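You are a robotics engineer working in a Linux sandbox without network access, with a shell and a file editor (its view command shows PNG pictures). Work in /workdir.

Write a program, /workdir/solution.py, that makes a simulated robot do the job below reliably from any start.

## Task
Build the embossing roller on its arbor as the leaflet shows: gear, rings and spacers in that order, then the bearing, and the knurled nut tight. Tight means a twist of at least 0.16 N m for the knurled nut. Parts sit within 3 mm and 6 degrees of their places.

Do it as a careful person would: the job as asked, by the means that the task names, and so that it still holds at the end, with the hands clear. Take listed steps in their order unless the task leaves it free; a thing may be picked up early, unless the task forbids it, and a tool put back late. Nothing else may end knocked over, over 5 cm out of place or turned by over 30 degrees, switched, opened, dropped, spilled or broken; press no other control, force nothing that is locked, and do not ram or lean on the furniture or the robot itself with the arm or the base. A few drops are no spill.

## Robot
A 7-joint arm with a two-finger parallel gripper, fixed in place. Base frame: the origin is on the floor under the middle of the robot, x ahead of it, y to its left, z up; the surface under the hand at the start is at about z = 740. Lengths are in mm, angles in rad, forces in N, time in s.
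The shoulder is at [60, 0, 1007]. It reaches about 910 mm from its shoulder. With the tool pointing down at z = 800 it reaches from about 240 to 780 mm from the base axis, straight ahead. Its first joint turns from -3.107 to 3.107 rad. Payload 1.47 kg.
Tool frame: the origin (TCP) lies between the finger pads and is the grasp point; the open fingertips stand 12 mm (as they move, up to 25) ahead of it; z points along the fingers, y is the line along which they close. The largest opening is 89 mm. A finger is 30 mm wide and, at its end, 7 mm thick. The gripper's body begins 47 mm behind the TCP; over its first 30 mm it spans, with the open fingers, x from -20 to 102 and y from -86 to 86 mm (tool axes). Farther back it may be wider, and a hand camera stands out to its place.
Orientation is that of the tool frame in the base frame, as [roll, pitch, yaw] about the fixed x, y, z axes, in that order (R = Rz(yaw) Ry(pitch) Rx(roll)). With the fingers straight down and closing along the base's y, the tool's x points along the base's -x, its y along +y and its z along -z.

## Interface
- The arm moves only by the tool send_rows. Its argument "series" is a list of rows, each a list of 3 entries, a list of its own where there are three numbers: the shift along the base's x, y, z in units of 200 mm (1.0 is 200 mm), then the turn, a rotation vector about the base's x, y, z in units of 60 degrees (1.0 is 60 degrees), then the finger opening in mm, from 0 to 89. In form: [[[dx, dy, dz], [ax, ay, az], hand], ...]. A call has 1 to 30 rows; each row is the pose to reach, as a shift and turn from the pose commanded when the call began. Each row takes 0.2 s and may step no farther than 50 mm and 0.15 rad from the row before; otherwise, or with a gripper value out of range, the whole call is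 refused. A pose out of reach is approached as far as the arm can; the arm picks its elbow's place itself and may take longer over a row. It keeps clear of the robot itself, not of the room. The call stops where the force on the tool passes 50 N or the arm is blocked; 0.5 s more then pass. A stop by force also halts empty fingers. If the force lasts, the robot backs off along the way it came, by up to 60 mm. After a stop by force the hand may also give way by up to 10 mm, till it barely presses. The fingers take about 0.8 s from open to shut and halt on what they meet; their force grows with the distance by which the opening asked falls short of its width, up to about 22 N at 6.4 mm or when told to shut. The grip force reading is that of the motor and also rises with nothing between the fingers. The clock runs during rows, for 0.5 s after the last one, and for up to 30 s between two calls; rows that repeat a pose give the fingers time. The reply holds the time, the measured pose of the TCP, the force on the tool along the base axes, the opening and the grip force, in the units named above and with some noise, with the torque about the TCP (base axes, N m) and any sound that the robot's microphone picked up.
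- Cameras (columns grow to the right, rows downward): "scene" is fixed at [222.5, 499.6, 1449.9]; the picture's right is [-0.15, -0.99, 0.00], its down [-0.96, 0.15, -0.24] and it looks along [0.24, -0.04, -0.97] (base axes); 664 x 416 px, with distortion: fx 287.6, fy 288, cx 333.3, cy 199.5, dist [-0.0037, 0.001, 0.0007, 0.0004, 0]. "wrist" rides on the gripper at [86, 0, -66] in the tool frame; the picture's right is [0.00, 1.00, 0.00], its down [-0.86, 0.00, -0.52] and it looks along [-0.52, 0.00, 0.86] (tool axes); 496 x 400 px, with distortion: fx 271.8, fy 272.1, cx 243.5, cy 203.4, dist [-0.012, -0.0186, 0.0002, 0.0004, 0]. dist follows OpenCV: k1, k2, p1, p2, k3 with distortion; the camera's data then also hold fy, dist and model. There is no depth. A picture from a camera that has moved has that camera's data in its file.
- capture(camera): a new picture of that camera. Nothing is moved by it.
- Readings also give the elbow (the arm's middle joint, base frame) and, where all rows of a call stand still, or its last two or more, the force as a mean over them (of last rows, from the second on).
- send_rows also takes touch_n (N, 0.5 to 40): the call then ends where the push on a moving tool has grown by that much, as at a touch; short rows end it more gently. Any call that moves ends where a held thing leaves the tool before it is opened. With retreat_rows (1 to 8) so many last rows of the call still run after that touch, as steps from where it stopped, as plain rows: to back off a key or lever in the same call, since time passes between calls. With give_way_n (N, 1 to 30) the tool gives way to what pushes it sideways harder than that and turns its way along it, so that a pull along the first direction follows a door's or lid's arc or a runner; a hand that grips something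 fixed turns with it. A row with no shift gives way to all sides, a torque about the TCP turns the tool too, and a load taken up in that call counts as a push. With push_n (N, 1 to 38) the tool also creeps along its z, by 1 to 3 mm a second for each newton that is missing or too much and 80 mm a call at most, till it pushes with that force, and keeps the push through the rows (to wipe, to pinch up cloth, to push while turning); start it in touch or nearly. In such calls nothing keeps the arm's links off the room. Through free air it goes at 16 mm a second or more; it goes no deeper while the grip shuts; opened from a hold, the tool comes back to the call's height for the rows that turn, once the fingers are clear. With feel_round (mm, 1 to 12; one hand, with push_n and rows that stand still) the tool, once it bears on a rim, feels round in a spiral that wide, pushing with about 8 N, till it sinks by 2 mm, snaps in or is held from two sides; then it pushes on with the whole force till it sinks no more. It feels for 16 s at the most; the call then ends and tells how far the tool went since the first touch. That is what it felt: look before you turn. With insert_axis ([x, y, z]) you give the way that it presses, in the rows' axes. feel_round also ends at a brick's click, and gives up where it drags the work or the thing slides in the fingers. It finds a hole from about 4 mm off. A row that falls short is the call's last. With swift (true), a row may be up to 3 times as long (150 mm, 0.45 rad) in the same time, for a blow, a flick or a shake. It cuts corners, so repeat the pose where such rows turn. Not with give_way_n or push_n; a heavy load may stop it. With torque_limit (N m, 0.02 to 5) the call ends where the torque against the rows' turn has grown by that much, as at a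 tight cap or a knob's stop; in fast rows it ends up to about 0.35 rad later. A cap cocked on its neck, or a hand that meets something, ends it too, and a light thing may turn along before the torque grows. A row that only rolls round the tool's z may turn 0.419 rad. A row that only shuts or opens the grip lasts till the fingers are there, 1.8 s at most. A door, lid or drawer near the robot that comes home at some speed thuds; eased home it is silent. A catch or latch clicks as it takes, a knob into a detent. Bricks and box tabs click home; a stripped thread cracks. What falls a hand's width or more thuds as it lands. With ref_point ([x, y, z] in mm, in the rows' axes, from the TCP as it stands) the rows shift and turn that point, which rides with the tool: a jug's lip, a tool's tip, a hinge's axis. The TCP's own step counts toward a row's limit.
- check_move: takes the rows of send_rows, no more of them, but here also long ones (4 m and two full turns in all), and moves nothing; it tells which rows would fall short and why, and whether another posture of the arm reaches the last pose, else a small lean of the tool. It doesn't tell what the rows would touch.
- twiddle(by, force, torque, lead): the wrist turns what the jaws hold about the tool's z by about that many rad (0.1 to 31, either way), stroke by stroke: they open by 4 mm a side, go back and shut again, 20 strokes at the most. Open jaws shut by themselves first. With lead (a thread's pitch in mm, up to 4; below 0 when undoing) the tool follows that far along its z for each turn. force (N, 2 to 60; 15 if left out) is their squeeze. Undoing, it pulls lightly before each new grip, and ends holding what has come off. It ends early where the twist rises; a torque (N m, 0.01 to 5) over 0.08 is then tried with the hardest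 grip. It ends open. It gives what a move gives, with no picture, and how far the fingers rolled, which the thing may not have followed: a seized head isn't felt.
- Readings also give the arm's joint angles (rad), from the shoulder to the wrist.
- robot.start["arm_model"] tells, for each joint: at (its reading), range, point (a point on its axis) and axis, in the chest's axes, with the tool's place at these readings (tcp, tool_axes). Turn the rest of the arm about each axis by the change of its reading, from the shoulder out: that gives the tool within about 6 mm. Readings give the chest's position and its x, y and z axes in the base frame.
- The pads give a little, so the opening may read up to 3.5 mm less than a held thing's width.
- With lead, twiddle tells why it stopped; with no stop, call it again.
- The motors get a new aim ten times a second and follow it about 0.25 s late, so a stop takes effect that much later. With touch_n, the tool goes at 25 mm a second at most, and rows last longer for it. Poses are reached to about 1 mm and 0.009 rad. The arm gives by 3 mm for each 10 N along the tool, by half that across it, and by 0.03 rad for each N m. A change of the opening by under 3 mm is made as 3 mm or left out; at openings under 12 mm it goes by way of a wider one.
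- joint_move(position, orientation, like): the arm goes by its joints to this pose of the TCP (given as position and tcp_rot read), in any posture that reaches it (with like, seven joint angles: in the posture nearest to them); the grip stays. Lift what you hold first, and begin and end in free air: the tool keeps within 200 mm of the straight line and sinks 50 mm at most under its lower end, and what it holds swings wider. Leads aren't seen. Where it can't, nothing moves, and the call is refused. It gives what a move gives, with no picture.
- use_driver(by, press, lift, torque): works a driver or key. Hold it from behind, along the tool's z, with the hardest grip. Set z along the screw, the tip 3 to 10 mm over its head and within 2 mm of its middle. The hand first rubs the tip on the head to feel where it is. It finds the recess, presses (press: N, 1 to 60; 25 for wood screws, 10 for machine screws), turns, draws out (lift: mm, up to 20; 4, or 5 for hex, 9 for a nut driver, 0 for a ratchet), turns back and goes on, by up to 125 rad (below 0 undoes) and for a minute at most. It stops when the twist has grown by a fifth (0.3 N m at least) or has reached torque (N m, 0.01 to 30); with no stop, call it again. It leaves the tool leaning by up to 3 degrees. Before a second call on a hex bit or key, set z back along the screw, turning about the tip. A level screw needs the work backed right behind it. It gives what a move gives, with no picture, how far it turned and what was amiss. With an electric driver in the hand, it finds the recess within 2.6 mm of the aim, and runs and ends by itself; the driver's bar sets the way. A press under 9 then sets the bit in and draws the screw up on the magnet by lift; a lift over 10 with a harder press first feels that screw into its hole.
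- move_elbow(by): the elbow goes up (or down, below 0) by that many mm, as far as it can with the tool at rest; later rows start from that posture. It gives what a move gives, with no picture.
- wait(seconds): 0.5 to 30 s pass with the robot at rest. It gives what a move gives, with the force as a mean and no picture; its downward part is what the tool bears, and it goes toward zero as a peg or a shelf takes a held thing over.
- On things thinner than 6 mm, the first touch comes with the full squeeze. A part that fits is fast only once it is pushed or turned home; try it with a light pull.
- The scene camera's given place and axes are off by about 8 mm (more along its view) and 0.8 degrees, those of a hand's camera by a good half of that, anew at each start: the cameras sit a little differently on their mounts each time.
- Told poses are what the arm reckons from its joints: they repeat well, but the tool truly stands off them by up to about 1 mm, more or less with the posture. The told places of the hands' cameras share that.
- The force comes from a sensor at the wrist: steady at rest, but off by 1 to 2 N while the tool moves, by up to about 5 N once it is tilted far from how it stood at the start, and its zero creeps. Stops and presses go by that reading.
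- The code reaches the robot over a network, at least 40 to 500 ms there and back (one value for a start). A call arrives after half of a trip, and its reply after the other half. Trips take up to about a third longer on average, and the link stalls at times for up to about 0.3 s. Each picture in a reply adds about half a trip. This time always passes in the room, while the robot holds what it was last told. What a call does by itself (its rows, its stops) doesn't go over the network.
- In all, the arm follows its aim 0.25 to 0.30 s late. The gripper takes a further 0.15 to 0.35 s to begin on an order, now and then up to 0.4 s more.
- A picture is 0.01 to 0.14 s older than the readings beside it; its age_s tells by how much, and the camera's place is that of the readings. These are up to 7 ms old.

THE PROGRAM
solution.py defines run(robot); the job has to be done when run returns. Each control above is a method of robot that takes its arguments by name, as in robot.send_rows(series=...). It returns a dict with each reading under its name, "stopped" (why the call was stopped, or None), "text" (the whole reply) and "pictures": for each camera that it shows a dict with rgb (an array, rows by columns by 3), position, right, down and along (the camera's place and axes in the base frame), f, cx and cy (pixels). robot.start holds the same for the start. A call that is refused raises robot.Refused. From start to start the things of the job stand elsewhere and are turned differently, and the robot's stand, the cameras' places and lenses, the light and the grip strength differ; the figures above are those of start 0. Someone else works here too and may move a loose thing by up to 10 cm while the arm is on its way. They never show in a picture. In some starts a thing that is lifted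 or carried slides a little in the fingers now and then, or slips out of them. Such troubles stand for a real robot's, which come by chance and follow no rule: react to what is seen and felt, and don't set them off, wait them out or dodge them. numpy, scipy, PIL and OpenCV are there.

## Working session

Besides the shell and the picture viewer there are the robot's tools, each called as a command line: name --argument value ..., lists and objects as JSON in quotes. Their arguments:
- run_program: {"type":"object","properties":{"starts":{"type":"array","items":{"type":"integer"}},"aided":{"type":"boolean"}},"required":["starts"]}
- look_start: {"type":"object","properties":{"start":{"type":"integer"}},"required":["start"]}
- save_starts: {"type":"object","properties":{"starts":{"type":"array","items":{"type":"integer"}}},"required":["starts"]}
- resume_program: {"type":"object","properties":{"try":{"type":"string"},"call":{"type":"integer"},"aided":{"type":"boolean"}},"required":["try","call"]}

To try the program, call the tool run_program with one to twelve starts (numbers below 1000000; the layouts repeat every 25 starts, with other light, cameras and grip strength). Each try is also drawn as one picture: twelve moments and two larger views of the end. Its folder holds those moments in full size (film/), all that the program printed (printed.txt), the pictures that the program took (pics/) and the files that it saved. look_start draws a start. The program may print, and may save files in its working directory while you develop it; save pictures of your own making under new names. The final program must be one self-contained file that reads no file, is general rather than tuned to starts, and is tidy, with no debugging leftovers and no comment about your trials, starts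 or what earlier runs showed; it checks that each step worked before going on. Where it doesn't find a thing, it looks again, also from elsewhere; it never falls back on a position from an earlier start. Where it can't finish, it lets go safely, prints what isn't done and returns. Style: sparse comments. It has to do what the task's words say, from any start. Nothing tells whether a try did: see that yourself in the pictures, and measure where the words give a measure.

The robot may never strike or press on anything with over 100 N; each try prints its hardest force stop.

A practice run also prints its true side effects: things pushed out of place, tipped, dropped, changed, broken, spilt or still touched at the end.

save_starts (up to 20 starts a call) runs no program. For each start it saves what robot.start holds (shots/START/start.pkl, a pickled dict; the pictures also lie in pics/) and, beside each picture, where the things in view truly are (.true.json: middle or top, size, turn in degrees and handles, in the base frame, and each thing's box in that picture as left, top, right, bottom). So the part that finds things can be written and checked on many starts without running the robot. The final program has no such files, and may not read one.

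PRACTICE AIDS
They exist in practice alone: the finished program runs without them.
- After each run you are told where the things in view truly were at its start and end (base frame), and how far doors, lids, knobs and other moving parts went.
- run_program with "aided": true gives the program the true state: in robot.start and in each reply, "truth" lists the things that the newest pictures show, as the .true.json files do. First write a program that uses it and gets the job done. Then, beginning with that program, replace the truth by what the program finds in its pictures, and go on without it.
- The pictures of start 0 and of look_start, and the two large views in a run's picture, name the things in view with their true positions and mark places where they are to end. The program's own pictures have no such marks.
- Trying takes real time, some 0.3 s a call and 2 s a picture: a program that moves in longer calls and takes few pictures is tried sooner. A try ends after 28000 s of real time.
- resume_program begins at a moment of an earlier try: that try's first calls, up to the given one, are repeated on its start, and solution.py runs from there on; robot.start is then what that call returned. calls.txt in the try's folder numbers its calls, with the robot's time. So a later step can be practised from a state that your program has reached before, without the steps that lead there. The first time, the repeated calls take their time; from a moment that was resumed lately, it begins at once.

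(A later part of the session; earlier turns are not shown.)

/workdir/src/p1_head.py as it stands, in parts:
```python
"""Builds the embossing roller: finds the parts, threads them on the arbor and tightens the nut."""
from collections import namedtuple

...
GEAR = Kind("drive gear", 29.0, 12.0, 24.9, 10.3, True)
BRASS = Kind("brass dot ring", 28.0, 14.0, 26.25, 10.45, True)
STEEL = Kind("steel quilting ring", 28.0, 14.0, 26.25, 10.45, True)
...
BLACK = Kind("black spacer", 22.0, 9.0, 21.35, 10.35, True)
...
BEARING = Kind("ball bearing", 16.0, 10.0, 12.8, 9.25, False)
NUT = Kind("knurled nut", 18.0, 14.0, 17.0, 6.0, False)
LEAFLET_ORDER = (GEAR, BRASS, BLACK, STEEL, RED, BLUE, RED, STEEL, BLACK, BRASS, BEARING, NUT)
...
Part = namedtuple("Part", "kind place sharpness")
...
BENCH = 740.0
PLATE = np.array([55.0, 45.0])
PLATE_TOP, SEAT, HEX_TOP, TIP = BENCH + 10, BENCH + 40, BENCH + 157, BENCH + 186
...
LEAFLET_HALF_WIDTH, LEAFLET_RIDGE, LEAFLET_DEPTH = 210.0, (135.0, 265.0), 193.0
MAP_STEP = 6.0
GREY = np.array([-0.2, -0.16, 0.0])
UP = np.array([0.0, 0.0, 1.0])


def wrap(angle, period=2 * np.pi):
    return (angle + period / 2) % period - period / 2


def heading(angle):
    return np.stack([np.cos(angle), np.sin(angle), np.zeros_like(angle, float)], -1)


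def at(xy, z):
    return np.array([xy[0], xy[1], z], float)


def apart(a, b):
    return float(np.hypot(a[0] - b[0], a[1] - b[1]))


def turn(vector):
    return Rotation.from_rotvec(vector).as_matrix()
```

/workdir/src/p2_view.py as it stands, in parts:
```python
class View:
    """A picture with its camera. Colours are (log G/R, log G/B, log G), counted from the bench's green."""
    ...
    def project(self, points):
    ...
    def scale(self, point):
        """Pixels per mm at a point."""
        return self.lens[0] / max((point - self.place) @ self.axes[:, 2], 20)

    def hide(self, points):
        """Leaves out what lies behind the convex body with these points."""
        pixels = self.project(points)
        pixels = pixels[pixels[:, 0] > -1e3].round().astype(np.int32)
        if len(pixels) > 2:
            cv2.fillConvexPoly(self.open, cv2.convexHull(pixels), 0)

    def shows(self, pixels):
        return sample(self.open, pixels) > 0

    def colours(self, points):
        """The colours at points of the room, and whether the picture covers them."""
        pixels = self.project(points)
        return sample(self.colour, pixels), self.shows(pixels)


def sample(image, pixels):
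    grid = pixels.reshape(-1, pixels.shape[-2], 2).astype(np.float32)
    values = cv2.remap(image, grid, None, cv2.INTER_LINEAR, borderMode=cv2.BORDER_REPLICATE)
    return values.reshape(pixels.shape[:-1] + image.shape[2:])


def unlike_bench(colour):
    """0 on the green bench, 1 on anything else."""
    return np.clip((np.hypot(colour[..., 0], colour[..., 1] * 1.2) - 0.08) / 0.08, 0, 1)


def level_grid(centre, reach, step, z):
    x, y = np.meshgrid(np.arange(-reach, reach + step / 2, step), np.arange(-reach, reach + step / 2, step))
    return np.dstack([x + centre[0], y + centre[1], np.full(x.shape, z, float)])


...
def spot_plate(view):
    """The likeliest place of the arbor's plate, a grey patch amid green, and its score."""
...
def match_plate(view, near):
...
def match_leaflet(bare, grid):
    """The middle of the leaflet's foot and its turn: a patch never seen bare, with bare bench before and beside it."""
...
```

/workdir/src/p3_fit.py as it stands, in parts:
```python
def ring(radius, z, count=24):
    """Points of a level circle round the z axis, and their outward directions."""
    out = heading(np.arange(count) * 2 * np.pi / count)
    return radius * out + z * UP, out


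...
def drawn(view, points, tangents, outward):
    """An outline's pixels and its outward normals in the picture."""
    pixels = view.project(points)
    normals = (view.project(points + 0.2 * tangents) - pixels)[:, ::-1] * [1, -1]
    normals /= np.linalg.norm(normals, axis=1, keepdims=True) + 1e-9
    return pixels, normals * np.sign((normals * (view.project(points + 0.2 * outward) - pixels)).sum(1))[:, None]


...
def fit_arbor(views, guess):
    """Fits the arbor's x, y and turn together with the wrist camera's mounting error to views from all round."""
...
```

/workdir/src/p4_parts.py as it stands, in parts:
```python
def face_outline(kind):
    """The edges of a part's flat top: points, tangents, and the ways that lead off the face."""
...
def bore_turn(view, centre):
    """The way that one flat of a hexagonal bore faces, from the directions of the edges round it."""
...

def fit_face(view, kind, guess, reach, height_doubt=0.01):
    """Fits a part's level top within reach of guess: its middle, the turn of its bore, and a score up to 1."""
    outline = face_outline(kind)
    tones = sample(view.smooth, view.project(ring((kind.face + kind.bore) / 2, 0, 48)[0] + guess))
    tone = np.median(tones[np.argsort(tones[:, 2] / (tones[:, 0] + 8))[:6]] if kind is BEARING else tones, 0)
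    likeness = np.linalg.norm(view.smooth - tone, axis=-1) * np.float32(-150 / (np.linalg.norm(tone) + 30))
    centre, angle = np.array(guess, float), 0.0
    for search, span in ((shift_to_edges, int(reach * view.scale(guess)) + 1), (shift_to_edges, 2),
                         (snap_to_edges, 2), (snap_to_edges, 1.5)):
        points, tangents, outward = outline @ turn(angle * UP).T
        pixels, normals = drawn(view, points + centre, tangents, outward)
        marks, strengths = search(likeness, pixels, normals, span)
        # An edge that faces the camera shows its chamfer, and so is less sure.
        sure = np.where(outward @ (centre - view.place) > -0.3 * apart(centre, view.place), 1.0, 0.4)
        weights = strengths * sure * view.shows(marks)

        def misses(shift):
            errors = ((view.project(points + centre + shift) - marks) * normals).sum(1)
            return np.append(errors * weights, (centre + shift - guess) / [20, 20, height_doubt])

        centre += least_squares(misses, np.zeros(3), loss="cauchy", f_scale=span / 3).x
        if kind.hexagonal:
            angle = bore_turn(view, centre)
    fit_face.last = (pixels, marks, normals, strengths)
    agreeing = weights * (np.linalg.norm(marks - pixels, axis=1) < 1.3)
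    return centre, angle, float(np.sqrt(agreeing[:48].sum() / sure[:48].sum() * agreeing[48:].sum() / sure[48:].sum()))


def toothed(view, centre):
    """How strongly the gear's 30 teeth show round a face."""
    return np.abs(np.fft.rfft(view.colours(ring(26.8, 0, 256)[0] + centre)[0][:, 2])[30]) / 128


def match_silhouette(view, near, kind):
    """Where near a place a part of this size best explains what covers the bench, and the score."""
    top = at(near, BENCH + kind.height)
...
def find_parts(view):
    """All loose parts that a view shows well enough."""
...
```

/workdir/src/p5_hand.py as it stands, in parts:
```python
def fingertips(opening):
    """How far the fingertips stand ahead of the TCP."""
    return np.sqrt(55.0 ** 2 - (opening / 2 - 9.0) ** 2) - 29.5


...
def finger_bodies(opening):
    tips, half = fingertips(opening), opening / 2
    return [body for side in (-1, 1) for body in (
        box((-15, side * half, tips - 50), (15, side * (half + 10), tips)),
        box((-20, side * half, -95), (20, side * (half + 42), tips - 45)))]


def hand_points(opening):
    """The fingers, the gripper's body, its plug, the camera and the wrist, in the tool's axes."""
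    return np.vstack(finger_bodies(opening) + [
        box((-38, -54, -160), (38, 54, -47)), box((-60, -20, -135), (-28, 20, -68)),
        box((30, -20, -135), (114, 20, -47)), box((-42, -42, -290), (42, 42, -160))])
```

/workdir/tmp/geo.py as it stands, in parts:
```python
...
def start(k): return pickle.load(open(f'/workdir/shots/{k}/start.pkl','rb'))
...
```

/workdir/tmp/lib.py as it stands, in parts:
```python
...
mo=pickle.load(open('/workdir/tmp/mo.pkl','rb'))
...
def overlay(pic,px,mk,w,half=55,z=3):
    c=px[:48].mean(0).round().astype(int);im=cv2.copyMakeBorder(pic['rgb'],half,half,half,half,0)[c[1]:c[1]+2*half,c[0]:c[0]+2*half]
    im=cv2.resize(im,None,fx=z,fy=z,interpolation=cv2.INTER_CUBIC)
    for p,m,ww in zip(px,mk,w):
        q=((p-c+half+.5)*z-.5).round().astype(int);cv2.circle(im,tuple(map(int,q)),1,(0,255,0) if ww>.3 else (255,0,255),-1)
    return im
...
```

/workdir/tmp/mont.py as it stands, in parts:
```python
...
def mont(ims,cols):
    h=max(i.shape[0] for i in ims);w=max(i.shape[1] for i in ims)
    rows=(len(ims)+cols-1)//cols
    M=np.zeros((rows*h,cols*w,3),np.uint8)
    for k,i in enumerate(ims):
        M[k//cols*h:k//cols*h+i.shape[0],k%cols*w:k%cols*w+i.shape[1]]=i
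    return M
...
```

```bash
cd /workdir; cat > src/p6_arm.py <<'E'
def azimuth(point):
    return np.arctan2(point[1] - SHOULDER[1], point[0] - SHOULDER[0])


def on_bearing(point, distance, z):
    """The place at that distance from the shoulder's axis, in the direction of point."""
    return at(SHOULDER + distance * heading(azimuth(point)), z)


def tool_axes(yaw, tilt=0.0):
    """The camera's side faces yaw; the fingers lean that way by tilt, which raises the camera."""
    return turn(yaw * UP) @ turn([0, -tilt, 0]) @ np.diag([1.0, -1.0, -1.0])


def yaw_and_tilt(axes):
    return np.arctan2(axes[0, 1], -axes[1, 1]), np.arcsin(axes[2, 0])


def plain_posture(place, yaw, tilt):
    """The joint angles, the elbow and the wrist with the elbow up, or None if the pose is out of easy reach."""
    fingers, out = tool_axes(yaw, tilt)[:, 2], heading(azimuth(place))
    aside = out - fingers * (out @ fingers)
    wrist = place - 247 * fingers - 76 * aside / np.linalg.norm(aside)
    span, swing = np.linalg.norm(wrist - SHOULDER), wrap(azimuth(place) - yaw)
    if not 130 < span < UPPER_ARM + FOREARM - 12 or abs(swing) > WRIST_SWING:
        return None
    lean = np.arccos((wrist - SHOULDER)[2] / span)
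    upper = lean - np.arccos((UPPER_ARM ** 2 + span ** 2 - FOREARM ** 2) / (2 * UPPER_ARM * span))
    fore = lean + np.arccos((FOREARM ** 2 + span ** 2 - UPPER_ARM ** 2) / (2 * FOREARM * span))
    elbow = SHOULDER + UPPER_ARM * (np.sin(upper) * heading(azimuth(wrist)) + np.cos(upper) * UP)
    second, bend = upper - 0.177, fore + 0.223
    return [azimuth(wrist), second, 0, bend - second, 0, np.pi - bend - tilt * np.cos(swing), swing], elbow, wrist


def straight_path(start, end, step=40.0):
    """Poses (place, yaw, tilt) from start to end. The yaw changes the way round that the last joint allows."""
    bearings = azimuth(start[0]), azimuth(end[0])
    swing = wrap(bearings[1] - bearings[0]) + wrap(end[1] - bearings[1]) - wrap(start[1] - bearings[0])
    shift, lean = end[0] - start[0], end[2] - start[2]
    count = int(max(np.linalg.norm(shift) / step, np.hypot(swing, lean) / 0.13)) + 1
    return [(start[0] + shift * k, start[1] + swing * k, start[2] + lean * k) for k in np.arange(1, count + 1) / count]


class Setback(Exception):
    """A step did not work out, but may be tried again."""


class Arm:
    """Moves to absolute poses, each time starting from the pose that was last measured."""

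    def __init__(self, robot):
        self.robot = robot
        self.opening = 89.0
        self.held_width = None
        self.read(robot.start)

    def read(self, reply):
        self.reply = reply
        self.place = np.array(reply["position"], float)
        self.axes = Rotation.from_euler("xyz", reply["tcp_rot"]).as_matrix()
        self.yaw, self.tilt = yaw_and_tilt(self.axes)
        self.width = reply["width"]
        return not reply["stopped"]

    @property
    def pose(self):
        return self.place, self.yaw, self.tilt

    def send(self, shifts, turns, **options):
        """Runs rows from the present pose; False if the robot stopped on the way."""
        rows = [[(shift / 200).tolist(), (vector / (np.pi / 3)).tolist(), float(self.opening)]
                for shift, vector in zip(np.array(shifts, float), np.array(turns, float))]
        arrived = self.read(self.robot.send_rows(series=rows, **options))
        if self.held_width and not arrived:
            self.read(self.robot.wait(seconds=0.5))
        if self.held_width and self.width < self.held_width - 6:
            self.held_width = None
            raise Setback("it slipped out of the fingers")
        return arrived

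    def follow(self, poses, **options):
        for first in range(0, len(poses), 30):
            leg = poses[first:first + 30]
            turns = [Rotation.from_matrix(tool_axes(yaw, tilt) @ self.axes.T).as_rotvec() for _, yaw, tilt in leg]
            if not self.send([place - self.place for place, _, _ in leg], turns, **options):
                return False
        return True

    def move(self, place, yaw, tilt=0.0, step=40.0, **options):
        return self.follow(straight_path(self.pose, (place, yaw, tilt), step), **options)

    def shift(self, by, step=30.0, **options):
        count = min(int(np.linalg.norm(by) / step) + 1, 30)
        return self.send(np.outer(np.arange(1, count + 1) / count, by), np.zeros((count, 3)), **options)

    def stay(self, rows=1, **options):
        return self.send(np.zeros((rows, 3)), np.zeros((rows, 3)), **options)

    def grip(self):
        self.opening = 0.0
        self.stay()
        self.held_width = self.width

    def open(self, opening):
        self.opening, self.held_width = opening, None
        self.stay()

    def swing_to(self, place, yaw, tilt):
        """Goes by the joints, which also undoes any twist that the arm has picked up."""
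        angles = Rotation.from_matrix(tool_axes(yaw, tilt)).as_euler("xyz")
        like = [float(angle) for angle in plain_posture(place, yaw, tilt)[0]]
        try:
            self.read(self.robot.joint_move(position=place.tolist(), orientation=angles.tolist(), like=like))
        except self.robot.Refused:
            self.move(place, yaw, tilt)

    def twisted(self):
        joints = self.reply["joint angles"]
        return abs(joints[2]) > 0.5 or abs(joints[4]) > 0.7


E
cat > src/p7_room.py <<'E'
# Poses are (place, yaw, tilt): where the part is gripped, where it is looked at closely, and above it all.
Grasp = namedtuple("Grasp", "grip near hover room")


def grip_pose(kind, place, yaw, tilt, floor=BENCH):
    """The pose in which the shut pads end just over the floor and, if they lean, still cover most of the rim."""
    slack = min(15.0, 2 / (np.tan(abs(tilt)) + 1e-6))
    pad_end = np.array([-np.sign(tilt) * (15 - slack), 0, fingertips(2 * kind.radius)])
    return at(place, floor + TIP_GAP + slack * np.sin(abs(tilt))) - tool_axes(yaw, tilt) @ pad_end, yaw, tilt


def open_width(kind):
    return 2 * kind.radius + 13


class Room:
    """What is known of the bench: the arbor with its stack, the leaflet, the loose parts and the bare places."""

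    def __init__(self, arbor):
        self.arbor, self.stack = arbor, SEAT
        self.leaflet = None
        self.parts = []
        self.grid = level_grid(arbor, 900, MAP_STEP, BENCH)
        self.bare = np.zeros(self.grid.shape[:2], bool)

    def hide_arbor(self, view):
        for radius, top in ((13, TIP), (31, min(self.stack, HEX_TOP))):
            view.hide(np.vstack([ring(radius, z)[0] for z in np.linspace(BENCH, top, 4)]) + at(self.arbor, 0))
        view.hide(box((*-PLATE, BENCH), (*PLATE, PLATE_TOP)) @ turn(self.arbor[2] * UP).T + at(self.arbor, 0))

    def take_in(self, view):
        self.hide_arbor(view)
        colour, seen = view.colours(self.grid)
        self.bare |= seen & (unlike_bench(colour) < 0.3) & (np.linalg.norm(self.grid - view.place, axis=-1) < 900)

        def gone(part):
            colour, seen = view.colours(ring(0.7 * part.kind.radius, 0)[0] + at(part.place, BENCH + part.kind.height))
            return (seen & (unlike_bench(colour) < 0.3)).mean() > 0.55 and view.scale(at(part.place, BENCH)) > 0.5

        self.parts = [part for part in self.parts if not gone(part)]
        for part in find_parts(view):
            known = self.part_at(part.place, 28)
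            if not known or part.sharpness > 0.85 * known.sharpness or apart(part.place, known.place) > 14:
                self.forget(known)
                self.parts.append(part)

    def part_at(self, place, reach):
        near = [part for part in self.parts if apart(part.place, place) < reach]
        return min(near, key=lambda part: apart(part.place, place), default=None)

    def forget(self, part):
        self.parts = [other for other in self.parts if other is not part]

    def gap(self, points, ignored=None):
        """About how far each point is from the nearest thing on the bench, or from the robot's own column."""
        height = points[:, 2]
        columns = [(self.arbor, 11, TIP), (self.arbor, 30, self.stack), (SHOULDER, 95, SHOULDER[2] + 90)]
        columns += [(part.place, part.kind.radius, BENCH + 14) for part in self.parts if part is not ignored]
        gaps = [np.maximum(np.hypot(*(points[:, :2] - place[:2]).T) - radius, height - top)
                for place, radius, top in columns]
        over_plate = np.abs((points - at(self.arbor, 0)) @ turn(self.arbor[2] * UP)[:, :2]) - PLATE
        gaps.append(np.maximum(over_plate.max(1), height - PLATE_TOP - 6))
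        if self.leaflet is not None:
            along, depth, up = ((points - at(self.leaflet, BENCH)) @ turn(self.leaflet[2] * UP)).T
            (run, rise), rear = LEAFLET_RIDGE, LEAFLET_DEPTH - LEAFLET_RIDGE[0]
            gaps.append(np.max([np.abs(along) - LEAFLET_HALF_WIDTH, (up * run - depth * rise) / np.hypot(run, rise),
                                (up * rear + (depth - LEAFLET_DEPTH) * rise) / np.hypot(rear, rise), up - rise], 0) - 8)
        return np.min(gaps, 0)

    def clearance(self, poses, opening, ignored=None):
        """The least room that hand and forearm have in these poses; far below zero if one is out of reach."""
        hand, least = hand_points(opening), np.inf
        for place, yaw, tilt in poses:
            posture = plain_posture(place, yaw, tilt)
            if posture is None:
                return -np.inf
            forearm = np.linspace(posture[2], (posture[1] + posture[2]) / 2, 8)
            least = min(least, self.gap(hand @ tool_axes(yaw, tilt).T + place, ignored).min(),
                        self.gap(forearm, ignored).min() - 50)
        return least

    def grasp(self, part, yaw, tilt):
        grip = grip_pose(part.kind, part.place, yaw, tilt)
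        near = (grip[0] + 38 * UP, yaw, tilt)
        above = at(grip[0], CRUISE) - heading(yaw) * np.tan(tilt / 2) * (CRUISE - near[0][2])
        for pull in (0, 25, 50, 75, 100):
            hover = (above - pull * heading(azimuth(above)), yaw, tilt)
            if plain_posture(hover[0] + 20 * heading(azimuth(above)), yaw, tilt):
                break
        poses = [grip, near] + straight_path(near, hover, 60)
        return Grasp(grip, near, hover, self.clearance(poses, open_width(part.kind), part))

    def best_grasp(self, part, tilts=(0, 0.2, -0.2, 0.35, -0.35, 0.5, 0.65, 0.8, 0.95)):
        """The grasp with the best mix of room round the hand and an easy pose of the arm."""
        far = apart(part.place, SHOULDER) > 660
        options = sorted((2 * abs(swing) + (6 + 6 * abs(tilt) + 8 * abs(tilt * np.sin(swing)) if tilt else 0), swing, tilt)
                         for tilt in tilts for swing in np.arange(-26, 27) / 10
                         if not tilt or abs(swing) < 0.45 or (abs(tilt) < 0.4 and not far))
        best, best_worth = None, -np.inf
        for cost, swing, tilt in options:
            if 20 - cost < best_worth:
                break
            grasp = self.grasp(part, azimuth(part.place) + swing, tilt)
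            worth = min(grasp.room, 20, 3 * grasp.room - 16) - cost
            if worth > best_worth and grasp.room > 2:
                best, best_worth = grasp, worth
        return best

    def handy_grip_pose(self, part, pose):
        """Where to set down a part that was gripped with leaning fingers, so that upright fingers can take it."""
        bare = ndimage.binary_closing(self.bare, iterations=1)
        spots = self.grid[ndimage.distance_transform_edt(bare) * MAP_STEP > part.kind.radius + 25][::5]
        spots = spots[(np.abs(np.hypot(*(spots - SHOULDER)[:, :2].T) - 490) < 180)
                      & (self.gap(spots + 5 * UP, part) > 10)]
        others = [other for other in self.parts if other is not part]
        tried, best, best_room = 0, None, 2.0
        for spot in sorted(spots, key=lambda spot: apart(spot, part.place)):
            if apart(spot, self.arbor) < 135 or any(
                    apart(spot, other.place) < part.kind.radius + other.kind.radius + 28 for other in others):
                continue
            end = grip_pose(part.kind, spot, pose[1] + azimuth(spot) - azimuth(part.place), pose[2])
            way = straight_path(*((place + SHIFT_LIFT * UP, yaw, tilt) for place, yaw, tilt in (pose, end)), 20)
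            room = self.clearance(way + [end], open_width(part.kind), part)
            if room > best_room and self.best_grasp(Part(part.kind, spot[:2], 0), [0]):
                best, best_room = (end, spot[:2]), room
            tried += 1
            if best_room > 10 or tried > 150:
                break
        return best


E
cat > src/p8_job.py <<'E'
class Builder:
    def __init__(self, robot):
        self.robot, self.arm = robot, Arm(robot)
        self.mount, self.room = None, None
        self.source = None
        self.hold, self.hold_turn = None, 0.0

    def look(self):
        view = View(self.robot.capture(camera="wrist")["pictures"]["wrist"], self.mount)
        for body in finger_bodies(self.arm.width):
            view.hide(body @ self.arm.axes.T + self.arm.place)
        return view

    def rise(self, z=CRUISE):
        """Lifts the hand to at least that height, and draws it in where the arm would be overstretched."""
        arm = self.arm
        if arm.place[2] < CRUISE - 3:
            arm.shift(min(40.0, CRUISE - arm.place[2]) * UP, 20)
        if arm.place[2] < z - 3:
            distance = apart(arm.place, SHOULDER)
            while distance > 450 and not plain_posture(on_bearing(arm.place, distance + 20, z), azimuth(arm.place), arm.tilt):
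                distance -= 10
            arm.move(on_bearing(arm.place, distance, z), arm.yaw, arm.tilt)

    def look_down_on(self, target):
        self.rise(LOOKOUT)
        self.arm.swing_to(on_bearing(target, np.clip(apart(target, SHOULDER) - 40, 340, 600), LOOKOUT),
                          azimuth(target), CAMERA_SLANT)
        return self.look()

    def travel(self, pose):
        """Goes to a pose at cruising height. The tool turns only while it is upright."""
        arm = self.arm
        self.rise()
        if not arm.held_width and (arm.twisted() or arm.place[2] > LOOKOUT - 10):
            self.rise(LOOKOUT)
            gate = on_bearing(pose[0], np.clip(apart(pose[0], SHOULDER), 320, 560), LOOKOUT)
            arm.swing_to(gate, azimuth(gate), 0.0)
        stops = [arm.pose]
        if abs(arm.tilt) > 0.05:
            stops.append((on_bearing(arm.place, min(apart(arm.place, SHOULDER), 600), arm.place[2]), arm.yaw, 0.0))
        if pose[2]:
            stops.append((on_bearing(pose[0], min(apart(pose[0], SHOULDER), 600), pose[0][2]), pose[1], 0.0))
        stops.append(pose)
        path = [step for start, end in zip(stops, stops[1:]) for step in straight_path(start, end)]
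        if min(self.room.gap(hand_points(arm.width) @ tool_axes(*step[1:]).T + step[0]).min() for step in path) < 5:
            stops[1:-1] = [(on_bearing(place, min(apart(place, SHOULDER), 600), LOOKOUT), yaw, 0.0)
                           for place, yaw, _ in (arm.pose, pose)]
            path = [step for start, end in zip(stops, stops[1:]) for step in straight_path(start, end)]
        if not arm.follow(path) and np.linalg.norm(arm.place - pose[0]) > 10:
            raise Setback("the arm was held up on its way")

    def find_arbor(self):
        """Finds the arbor, then measures it and the wrist camera's mounting from all round its top."""
        guess = max((spot_plate(View(picture)) for picture in self.robot.start["pictures"].values()),
                    key=lambda spotted: spotted[1])[0]
        for attempt, swing in enumerate((0, 0.25, -0.25, 0.7, -0.7, 1.3, -1.3)):
            view = self.look_down_on(SHOULDER + turn(swing * UP) @ (at(guess, 0) - SHOULDER))
            arbor, score = match_plate(view, spot_plate(view)[0])
            if score < 0.55 or not plain_posture(at(arbor, CRUISE + 20), azimuth(arbor), 0):
                continue
            self.arm.swing_to(on_bearing(arbor, min(apart(arbor, SHOULDER), 580), LOOKOUT), azimuth(arbor), 0.0)
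            views = []
            for aside, height in ((-2.2, 59), (-1.1, 19), (0, 59), (1.1, 19), (2.2, 19)):
                self.arm.move(at(arbor, TIP + height), azimuth(arbor) + aside + 0.06 * attempt)
                views.append(self.look())
            self.arm.move(at(arbor, CRUISE + 20), azimuth(arbor))
            arbor, mount, quality = fit_arbor(views, arbor)
            if quality > 0.45:
                self.mount, self.room = mount, Room(arbor)
                for view in views:
                    self.room.take_in(view)
                return
        raise Setback("the arbor was not found")

    def survey(self, stations):
        """Looks down on places given along and across the bench from the arbor."""
        room = self.room
        self.arm.open(89.0)
        for station in stations:
            room.take_in(self.look_down_on(at(room.arbor, 0) + turn(room.arbor[2] * UP) @ at(station, 0)))
        leaflet, score = match_leaflet(room.bare, room.grid)
        if score > 1.2:
            room.leaflet = leaflet

    def choose(self, kind):
        """The nearest part of that kind, or else one that looks like it and has only been seen from afar."""
        for stations in (None, [(0, 0)], *SURVEYS):
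            if stations:
                self.survey(stations)
            parts = [part for part in self.room.parts if part.kind is kind]
            if stations or kind is GEAR:
                parts = parts or [part for part in self.room.parts
                                  if part.sharpness < 1.1 and abs(part.kind.radius - kind.radius) < 5
                                  and {part.kind, kind} <= {GEAR, STEEL, BRASS, BLACK, NUT, BEARING}
                                  and (kind is not GEAR or part.kind is STEEL or stations)]
            for part in sorted(parts, key=lambda part: apart(part.place, self.room.arbor)):
                grasp = self.room.best_grasp(part)
                if grasp:
                    return part, grasp
        raise Setback("it was not found anywhere within reach")

    def approach(self, part, grasp):
        """Comes down over a part, and gives the close view of it, or None if it is not where it was."""
        arm, room = self.arm, self.room
        arm.opening = open_width(part.kind)
        self.travel(grasp.hover)
        room.take_in(self.look())
        again = room.part_at(part.place, 12)
        if not again or room.grasp(again, *grasp.grip[1:]).room < min(grasp.room - 4, 8):
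            return None
        grasp = room.grasp(again, *grasp.grip[1:])
        if not arm.move(*grasp.near, **({"step": 30} if grasp.room > 9 else {"step": 10, "touch_n": 6})):
            raise Setback("the hand met something on its way down")
        view = self.look()
        room.forget(again)
        room.take_in(view)
        return view if room.part_at(again.place, 8) else None

    def close_on(self, kind, centre, pose):
        """Goes down round a part whose top has its middle at centre, and grips it."""
        arm = self.arm
        arm.move(pose[0] + (kind.height + 4) * UP, *pose[1:], step=15)
        arm.move(*pose, step=5, touch_n=5)
        if arm.place[2] > pose[0][2] + 3:
            raise Setback("a finger came down on something")
        arm.grip()
        if abs(arm.width - 2 * kind.radius + 0.5) > 2.5:
            arm.open(open_width(kind))
            raise Setback("the fingers did not close on it")
        self.hold = (centre - arm.place) @ arm.axes * [1, 0, 1]

    def fetch(self, kind):
        """Takes a part from the bench with upright fingers; one that they can't get at is first moved."""
        arm, room = self.arm, self.room
        for _ in range(8):
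            part, grasp = self.choose(kind)
            view = self.approach(part, grasp)
            part = view and room.part_at(part.place, 20)
            if not part or part.kind is not kind:
                if arm.place[2] < CRUISE - 10:
                    arm.move(*grasp.hover)
                    room.take_in(self.look())
                continue
            centre, bore, _ = fit_face(view, kind, at(part.place, BENCH + kind.height), 3)
            self.source = room.grasp(part, *grasp.grip[1:])
            handy = grasp.grip[2] and room.handy_grip_pose(part, self.source.grip)
            if grasp.grip[2] and not handy:
                raise Setback("there is no room to move it to")
            self.close_on(kind, centre, self.source.grip)
            self.hold_turn = bore - arm.yaw
            room.forget(part)
            arm.shift(SHIFT_LIFT * UP, 12)
            if not handy:
                arm.move(*self.source.hover)
                return
            self.source = room.grasp(Part(kind, handy[1], 0), *handy[0][1:])
            self.set_down(kind)
        raise Setback("it could not be picked up")

    def set_down(self, kind):
        """Lowers the held part onto its place on the bench and lets go."""
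        arm = self.arm
        place, yaw, tilt = self.source.grip
        if arm.place[2] > place[2] + 2 * SHIFT_LIFT:
            self.travel(self.source.hover)
        arm.move(place + SHIFT_LIFT * UP, yaw, tilt, step=25)
        arm.move(place - 4 * UP, yaw, tilt, step=5, touch_n=4)
        where = (arm.place + arm.axes @ self.hold)[:2]
        arm.open(open_width(kind) + 6)
        self.room.parts.append(Part(kind, where, 0.5))
        arm.move(*self.source.near, step=20)
        arm.move(*self.source.hover)

    def underside(self, kind):
        return (self.arm.place + self.arm.axes @ self.hold)[2] - kind.height

    def pose_on_arbor(self, kind, underside):
        """The pose that holds the part on the arbor's axis, its bore turned to fit."""
        arbor = self.room.arbor
        yaw = azimuth(arbor)
        if kind.hexagonal:
            yaw += wrap(arbor[2] - self.hold_turn - yaw, np.pi / 3)
            if abs(wrap(yaw - self.arm.yaw)) < 1.3 and apart(self.arm.place, arbor) < 15:
                yaw = self.arm.yaw + wrap(yaw - self.arm.yaw, np.pi / 3)
        return at(arbor, underside + kind.height) - tool_axes(yaw) @ self.hold, yaw, 0.0

    def measure_hold(self, kind):
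        """Measures how the part sits in the fingers now."""
        arm, view = self.arm, self.look()
        expected = arm.place + arm.axes @ self.hold
        loose, _, score = fit_face(view, kind, expected, 8, 5.0)
        centre, bore, _ = fit_face(view, kind, expected, 8, 0.25)
        if score < 0.45 or abs(loose[2] - expected[2]) > 3 or apart(centre, expected) > 4:
            raise Setback("it has slid in the fingers")
        self.hold, self.hold_turn = (centre - arm.place) @ arm.axes, bore - arm.yaw

    def thread(self, kind):
        """Puts the held part on the arbor, as far down as the hand can follow it."""
        arm = self.arm
        goal = THREAD_START if kind is NUT else max(self.room.stack, self.underside(kind) - arm.place[2] + PALM_CLEAR)
        self.travel(self.pose_on_arbor(kind, TIP + 16))
        self.measure_hold(kind)
        arm.move(*self.pose_on_arbor(kind, TIP + 5), step=4)
        if kind.hexagonal and not arm.move(*self.pose_on_arbor(kind, HEX_TOP + 4), step=5, touch_n=5):
            raise Setback("it caught on the arbor's tip")
        arm.move(*self.pose_on_arbor(kind, goal - 1), step=4, touch_n=6)
        for remedy in (self.press, self.wriggle, self.feel_round, self.wriggle, None):
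            if self.underside(kind) < goal + 2:
                return
            if not remedy:
                raise Setback("it would not go on")
            remedy()
            if self.underside(kind) > goal + 0.5 and arm.reply["force"][2] < 5:
                arm.shift((goal - 0.5 - self.underside(kind)) * UP, 4, touch_n=7)

    def press(self):
        self.arm.stay(3, push_n=8, give_way_n=2)

    def wriggle(self):
        turns = np.outer(0.09 * np.sin(np.arange(1, 9) * np.pi / 4), UP)
        self.arm.send(np.zeros_like(turns), turns, push_n=7, give_way_n=2)

    def feel_round(self):
        self.arm.stay(2, push_n=8, feel_round=4)

    def tighten(self):
        """Runs the nut down its thread until a second try at the full twist moves it no farther."""
        arm, stops = self.arm, 0
        arm.held_width = None
        for _ in range(10):
            arm.read(self.robot.twiddle(by=31 if stops == 0 else 1, force=15, torque=NUT_TORQUE, lead=PITCH))
            arm.opening = open_width(NUT)
            stops = stops + 1 if "torque" in (arm.reply["stopped"] or "") else 0
            if stops == 2:
                return
        raise Setback("it did not come tight")

    def find_on_arbor(self, kind):
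        """The middle of the part's top if it is seen on its seat or perched above it, else None."""
        arbor = self.room.arbor
        self.travel((at(arbor, CRUISE), self.arm.yaw if apart(self.arm.place, arbor) < 15 else azimuth(arbor), 0.0))
        view = self.look()
        return sight_on_arbor(view, kind, arbor, self.room.stack)

    def recover(self, kind):
        """Gets the hand empty and up after a setback."""
        try:
            if self.arm.held_width:
                if self.arm.place[2] > SEAT + 60:
                    self.rise()
                self.set_down(kind)
        except Setback as setback:
            print(f"{kind.name}: {setback}")
        self.arm.open(open_width(kind))
        self.rise()

    def fit(self, kind):
        """Gets the next part onto its seat, and sees that it is there."""
        centre = None
        for _ in range(8):
            try:
                if centre is None:
                    self.fetch(kind)
                else:
                    self.close_on(kind, centre, grip_pose(kind, centre, self.arm.yaw, 0.0, centre[2] - kind.height))
                    self.rise()
                self.thread(kind)
                if kind is NUT:
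                    self.tighten()
                self.arm.open(open_width(kind))
            except (Setback, self.robot.Refused) as setback:
                print(f"{kind.name}: {setback}")
                self.recover(kind)
            centre = self.find_on_arbor(kind)
            if centre is not None and centre[2] < self.room.stack + kind.height + 4:
                self.room.stack += kind.height
                return
        raise Setback("it did not get onto its seat")


def run(robot):
    builder = Builder(robot)
    left = list(LEAFLET_ORDER)
    try:
        builder.find_arbor()
        builder.survey(SURVEYS[0])
        while left:
            builder.fit(left[0])
            left.pop(0)
        print("The roller is built and its nut is tight.")
    except (Setback, robot.Refused) as setback:
        print(f"Stopped, as {setback}. Not fitted: {', '.join(kind.name for kind in left)}.")
    builder.rise(LOOKOUT)
E
python3 - <<'E'
s=open('src/p1_head.py').read()
s=s.replace("MAP_STEP = 6.0\n","""MAP_STEP = 6.0
THREAD_START, PITCH, NUT_TORQUE = TIP - 8, 1.5, 0.25

SHOULDER = np.array([60.0, 0.0, 1007.0])
UPPER_ARM, FOREARM, WRIST_SWING, CAMERA_SLANT = 297.7, 351.2, 2.7, 0.543
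# Heights of the TCP: with the palm just over the arbor, with the fingers over it, and with them over the leaflet.
PALM_CLEAR, CRUISE, LOOKOUT = TIP - 42, TIP + 40, BENCH + 320
TIP_GAP, SHIFT_LIFT = 2.0, 32.0
SURVEYS = ([(-300, 0), (0, 0), (300, 0)],
           [(along, across) for along in (-480, -160, 160, 480) for across in (-170, 170)])

""")
open('src/p1_head.py','w').write(s)
E
cat >> src/p4_parts.py <<'E'
def sight_on_arbor(view, kind, arbor, seat):
    """The middle of a part's top if it shows on its seat or caught above it, else None."""
    return None


E
python3 - <<'E'
exec(open('tmp/lib.py').read())
L=pickle.load(open('runs/006_start2/log.pkl','rb'))
ims=[]
for n,r in L:
    if n=='after':
        im=r['pictures']['wrist']['rgb']
        ims.append(cv2.resize(im[100:320,150:340],None,fx=1.7,fy=1.7,interpolation=cv2.INTER_CUBIC))
cv2.imwrite('tmp/a.png',mont(ims,6)[...,::-1])
print([r['reading']['text'] for n,r in L if n=='tw'][-1])
E
```

```text
time: 472.3
position: [459.6, 350.6, 937.0]
tcp_rot: [-3.133, 0.012, -0.869]
force: [0.0, 0.9, -0.3]
mean force: [0.25, 0.59, -0.32]
moment: [-0.14, -0.01, 0.01]
width: 54.1
grip_force: 0.0
joint angles: [0.55, 0.227, 0.18, 1.852, -0.031, 1.058, 1.609]
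elbow: [153.9, 69.1, 1281.1]
chest position: [-0.0, -0.2, 1006.8]
chest axes: [[1.0, 0.0, 0.0], [0.0, 1.0, 0.0], [0.0, 0.0, 1.0]]
fingers rolled: 2.304
strokes: 3
stopped: the twist at the wrist rose to the torque asked for
```

View /workdir/tmp/a.png

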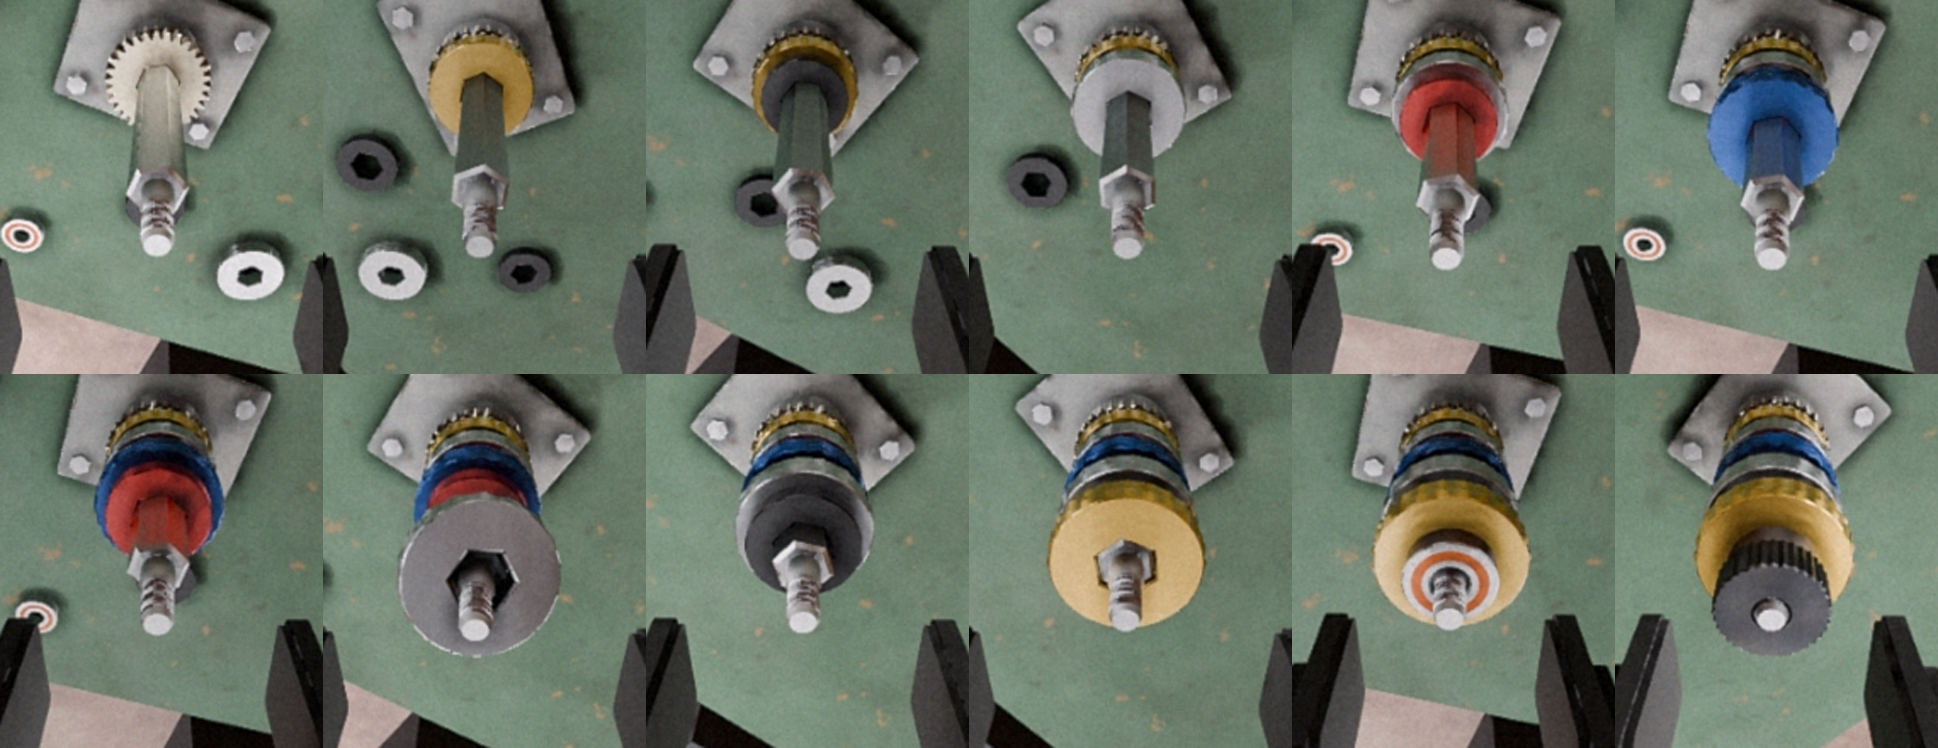

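```bash
cd /workdir; python3 - <<'E'
s=open('src/p4_parts.py').read()
a=s.index('def sight_on_arbor')
s=s[:a]+'''def sight_on_arbor(view, kind, arbor, underside, reach):
    """The middle of a part's top if it shows on the arbor at about that height, and the score of the fit."""
    view, top = copy.copy(view), underside + kind.height
    view.open = view.open.copy()
    for radius, end in ((12.5, HEX_TOP), (6.5, TIP)):
        if top < end + 2:
            view.hide(np.vstack([ring(radius, top)[0], ring(radius, end)[0]]) + at(arbor, 0))
    centre, _, score = fit_face(view, kind, at(arbor, top), reach)
    if kind is GEAR:
        score = min(toothed(view, centre) / 0.1, 1.0)
    return centre, score * (apart(centre, arbor) < reach + 0.5)


'''
s=s.replace('''    tones = sample(view.smooth, view.project(ring((kind.face + kind.bore) / 2, 0, 48)[0] + guess))
''','''    pixels = view.project(ring((kind.face + kind.bore) / 2, 0, 48)[0] + guess)
    seen = view.shows(pixels)
    tones = sample(view.smooth, pixels)[seen | ~seen.any()]
''')
s=s.replace('''        weights = strengths * sure * view.shows(marks)
''','''        sure *= view.shows(marks)
        weights = strengths * sure
''')
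s=s.replace('''    return centre, angle, float(np.sqrt(agreeing[:48].sum() / sure[:48].sum() * agreeing[48:].sum() / sure[48:].sum()))
''','''    rim = agreeing[:48].sum() / (sure[:48].sum() + 1)
    return centre, angle, np.sqrt(rim * (agreeing[48:].sum() + 2 * rim) / (sure[48:].sum() + 2))
''')
open('src/p4_parts.py','w').write(s)
s=open('src/p1_head.py').read()
s=s.replace("from collections","import copy\nfrom collections")
open('src/p1_head.py','w').write(s)
exec(open('tmp/lib.py').read())
L=pickle.load(open('runs/006_start2/log.pkl','rb'))
A=[r for n,r in L if n=='after'];seat=SEAT
for i,r in enumerate(A):
    v=View(r['pictures']['wrist'],mo[2][1]);ar=mo[2][0];out=[];s=seat
    for kd in LEAFLET_ORDER[i:i+2]:
        per=HEX_TOP if kd.hexagonal else THREAD_START if kd is NUT else 911
        for z,re in((s,2),(per,5)):
            c,sc=sight_on_arbor(v,kd,ar,z,re);out+=[apart(c,ar),sc]
        s+=kd.height
    seat+=LEAFLET_ORDER[i].height
    print(LEAFLET_ORDER[i].name[:8],np.array(out))
E
```

```text
drive ge [3.87 0.   7.09 0.   5.09 0.   4.25 0.11]
brass do [0.18 0.54 4.65 0.12 3.18 0.   4.85 0.17]
black sp [0.1  0.55 7.6  0.   3.78 0.   8.57 0.  ]
steel qu [0.63 0.81 7.53 0.   3.37 0.   5.18 0.14]
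red spac [0.27 0.87 8.27 0.   3.55 0.   3.52 0.14]
blued wa [0.42 0.52 8.74 0.   4.59 0.   6.69 0.  ]
red spac [3.7  0.   6.39 0.   2.11 0.21 7.44 0.  ]
steel qu [0.58 0.21 6.97 0.   4.1  0.   4.79 0.14]
black sp [0.45 0.81 7.95 0.   2.36 0.15 8.85 0.  ]
brass do [0.75 0.89 6.24 0.   4.65 0.   7.58 0.  ]
ball bea [0.43 0.98 4.24 0.08 4.73 0.   3.38 0.15]
knurled  [1.31 0.64 6.93 0.  ]
```

```bash
cd /workdir; python3 - <<'E'
s=open('src/p4_parts.py').read()
a=s.index('def fit_face');b=s.index('def toothed')
s=s[:a]+'''def fit_face(view, kind, guess, reach, height_doubt=0.01):
    """Fits a part's level top within reach of guess: its middle, the turn of its bore, and a score up to 1."""
    pixels = view.project(ring((kind.face + kind.bore) / 2, 0, 48)[0] + guess)
    tones = sample(view.smooth, pixels)[view.shows(pixels)]
    if len(tones) < 12:
        return guess, 0.0, 0.0
    tone = np.median(tones[np.argsort(tones[:, 2] / (tones[:, 0] + 8))[:6]] if kind is BEARING else tones, 0)
    likeness = np.linalg.norm(view.smooth - tone, axis=-1) * np.float32(-150 / (np.linalg.norm(tone) + 30))
    centre, angle = np.array(guess, float), 0.0
    for search, span in ((shift_to_edges, int(reach * view.scale(guess)) + 1), (shift_to_edges, 2),
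                         (snap_to_edges, 2), (snap_to_edges, 1.5)):
        outline = face_outline(kind) @ turn(angle * UP).T
        points, tangents, outward = outline[:, view.shows(view.project(outline[0] + centre))]
        if len(points) < 12:
            return guess, 0.0, 0.0
        pixels, normals = drawn(view, points + centre, tangents, outward)
        marks, strengths = search(likeness, pixels, normals, span)
        # An edge that faces the camera shows its chamfer, and so is less sure.
        sure = np.where(outward @ (centre - view.place) > -0.3 * apart(centre, view.place), 1.0, 0.4)

        def misses(shift):
            errors = ((view.project(points + centre + shift) - marks) * normals).sum(1)
            return np.append(errors * strengths * sure, (centre + shift - guess) / [20, 20, height_doubt])

        centre += least_squares(misses, np.zeros(3), loss="cauchy", f_scale=span / 3).x
        if kind.hexagonal:
            angle = bore_turn(view, centre)
    fit_face.last = (pixels, marks, normals, strengths)
    agreeing = strengths * sure * (np.linalg.norm(marks - pixels, axis=1) < 1.3)
    on_rim = (points * outward).sum(1) > 0
    rim = agreeing[on_rim].sum() / (sure[on_rim].sum() + 1)
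    return centre, angle, np.sqrt(rim * (agreeing[~on_rim].sum() + 2 * rim) / (sure[~on_rim].sum() + 2))


'''+s[b:]
s=s.replace('''        score = min(toothed(view, centre) / 0.1, 1.0)
''','''        centre = max(level_grid(arbor, reach, 1.0, top).reshape(-1, 3), key=lambda middle: toothed(view, middle))
        return centre, min(toothed(view, centre) / 0.15, 1.0)
''')
open('src/p4_parts.py','w').write(s)
E
cat > tmp/t8.py <<'E'
exec(open('tmp/lib.py').read())
L=pickle.load(open('runs/006_start2/log.pkl','rb'))
A=[r for n,r in L if n=='after'];seat=SEAT;ims=[]
for i,r in enumerate(A):
    v=View(r['pictures']['wrist'],mo[2][1]);ar=mo[2][0];out=[];s=seat
    for j,kd in enumerate(LEAFLET_ORDER[i:i+2]):
        per=HEX_TOP if kd.hexagonal else THREAD_START if kd is NUT else 911
        for z,re in((s,2),(per,5)):
            c,sc=sight_on_arbor(v,kd,ar,z,re);out+=[apart(c,ar),sc]
            if j==0 and (z==per)==(i==7): ims.append(overlay(r['pictures']['wrist'],*[fit_face.last[q] for q in(0,1,3)],60,2.5))
        s+=kd.height
    seat+=LEAFLET_ORDER[i].height
    print(LEAFLET_ORDER[i].name[:8],np.array(out),[(t['centre'],t['tilt']) for t in r['truth'] if t['centre'][2]>760 and t['name']==LEAFLET_ORDER[i].name][-1:])
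cv2.imwrite('tmp/a.png',mont(ims,6)[...,::-1])
E
python3 tmp/t8.py
```

```text
drive ge [0.   1.   5.66 0.1  4.86 0.   3.32 0.2 ] [([460.0, 350.0, 786.0], 0)]
brass do [0.19 0.58 4.46 0.16 4.54 0.   4.82 0.17] [([460.0, 350.0, 799.0], 0)]
black sp [0.03 0.88 2.2  0.25 4.05 0.   3.91 0.16] [([460.0, 350.0, 810.0], 0)]
steel qu [0.63 0.81 7.94 0.   4.21 0.   5.17 0.14] [([460.0, 350.0, 822.0], 0)]
red spac [0.3  0.87 1.32 0.15 1.27 0.2  3.53 0.12] [([460.0, 350.0, 833.0], 0)]
blued wa [0.64 0.55 5.87 0.   4.28 0.   0.89 0.13] [([460.0, 350.0, 845.0], 0)]
red spac [0.9  0.72 6.32 0.   1.64 0.13 6.36 0.  ] [([460.0, 350.0, 856.0], 0)]
steel qu [4.96 0.   6.97 0.   4.8  0.   3.17 0.18] [([462.0, 351.0, 900.0], 20)]
black sp [ 0.31  0.78  6.9   0.    0.97  0.13 10.26  0.  ] [([460.0, 350.0, 879.0], 0)]
brass do [0.75 0.89 8.57 0.   3.81 0.   7.54 0.  ] [([460.0, 350.0, 891.0], 0)]
ball bea [0.44 0.98 7.26 0.   0.86 0.18 3.38 0.15] [([460.0, 350.0, 903.0], 0)]
knurled  [1.28 0.62 6.93 0.  ] [([460.0, 350.0, 916.0], 0)]
```

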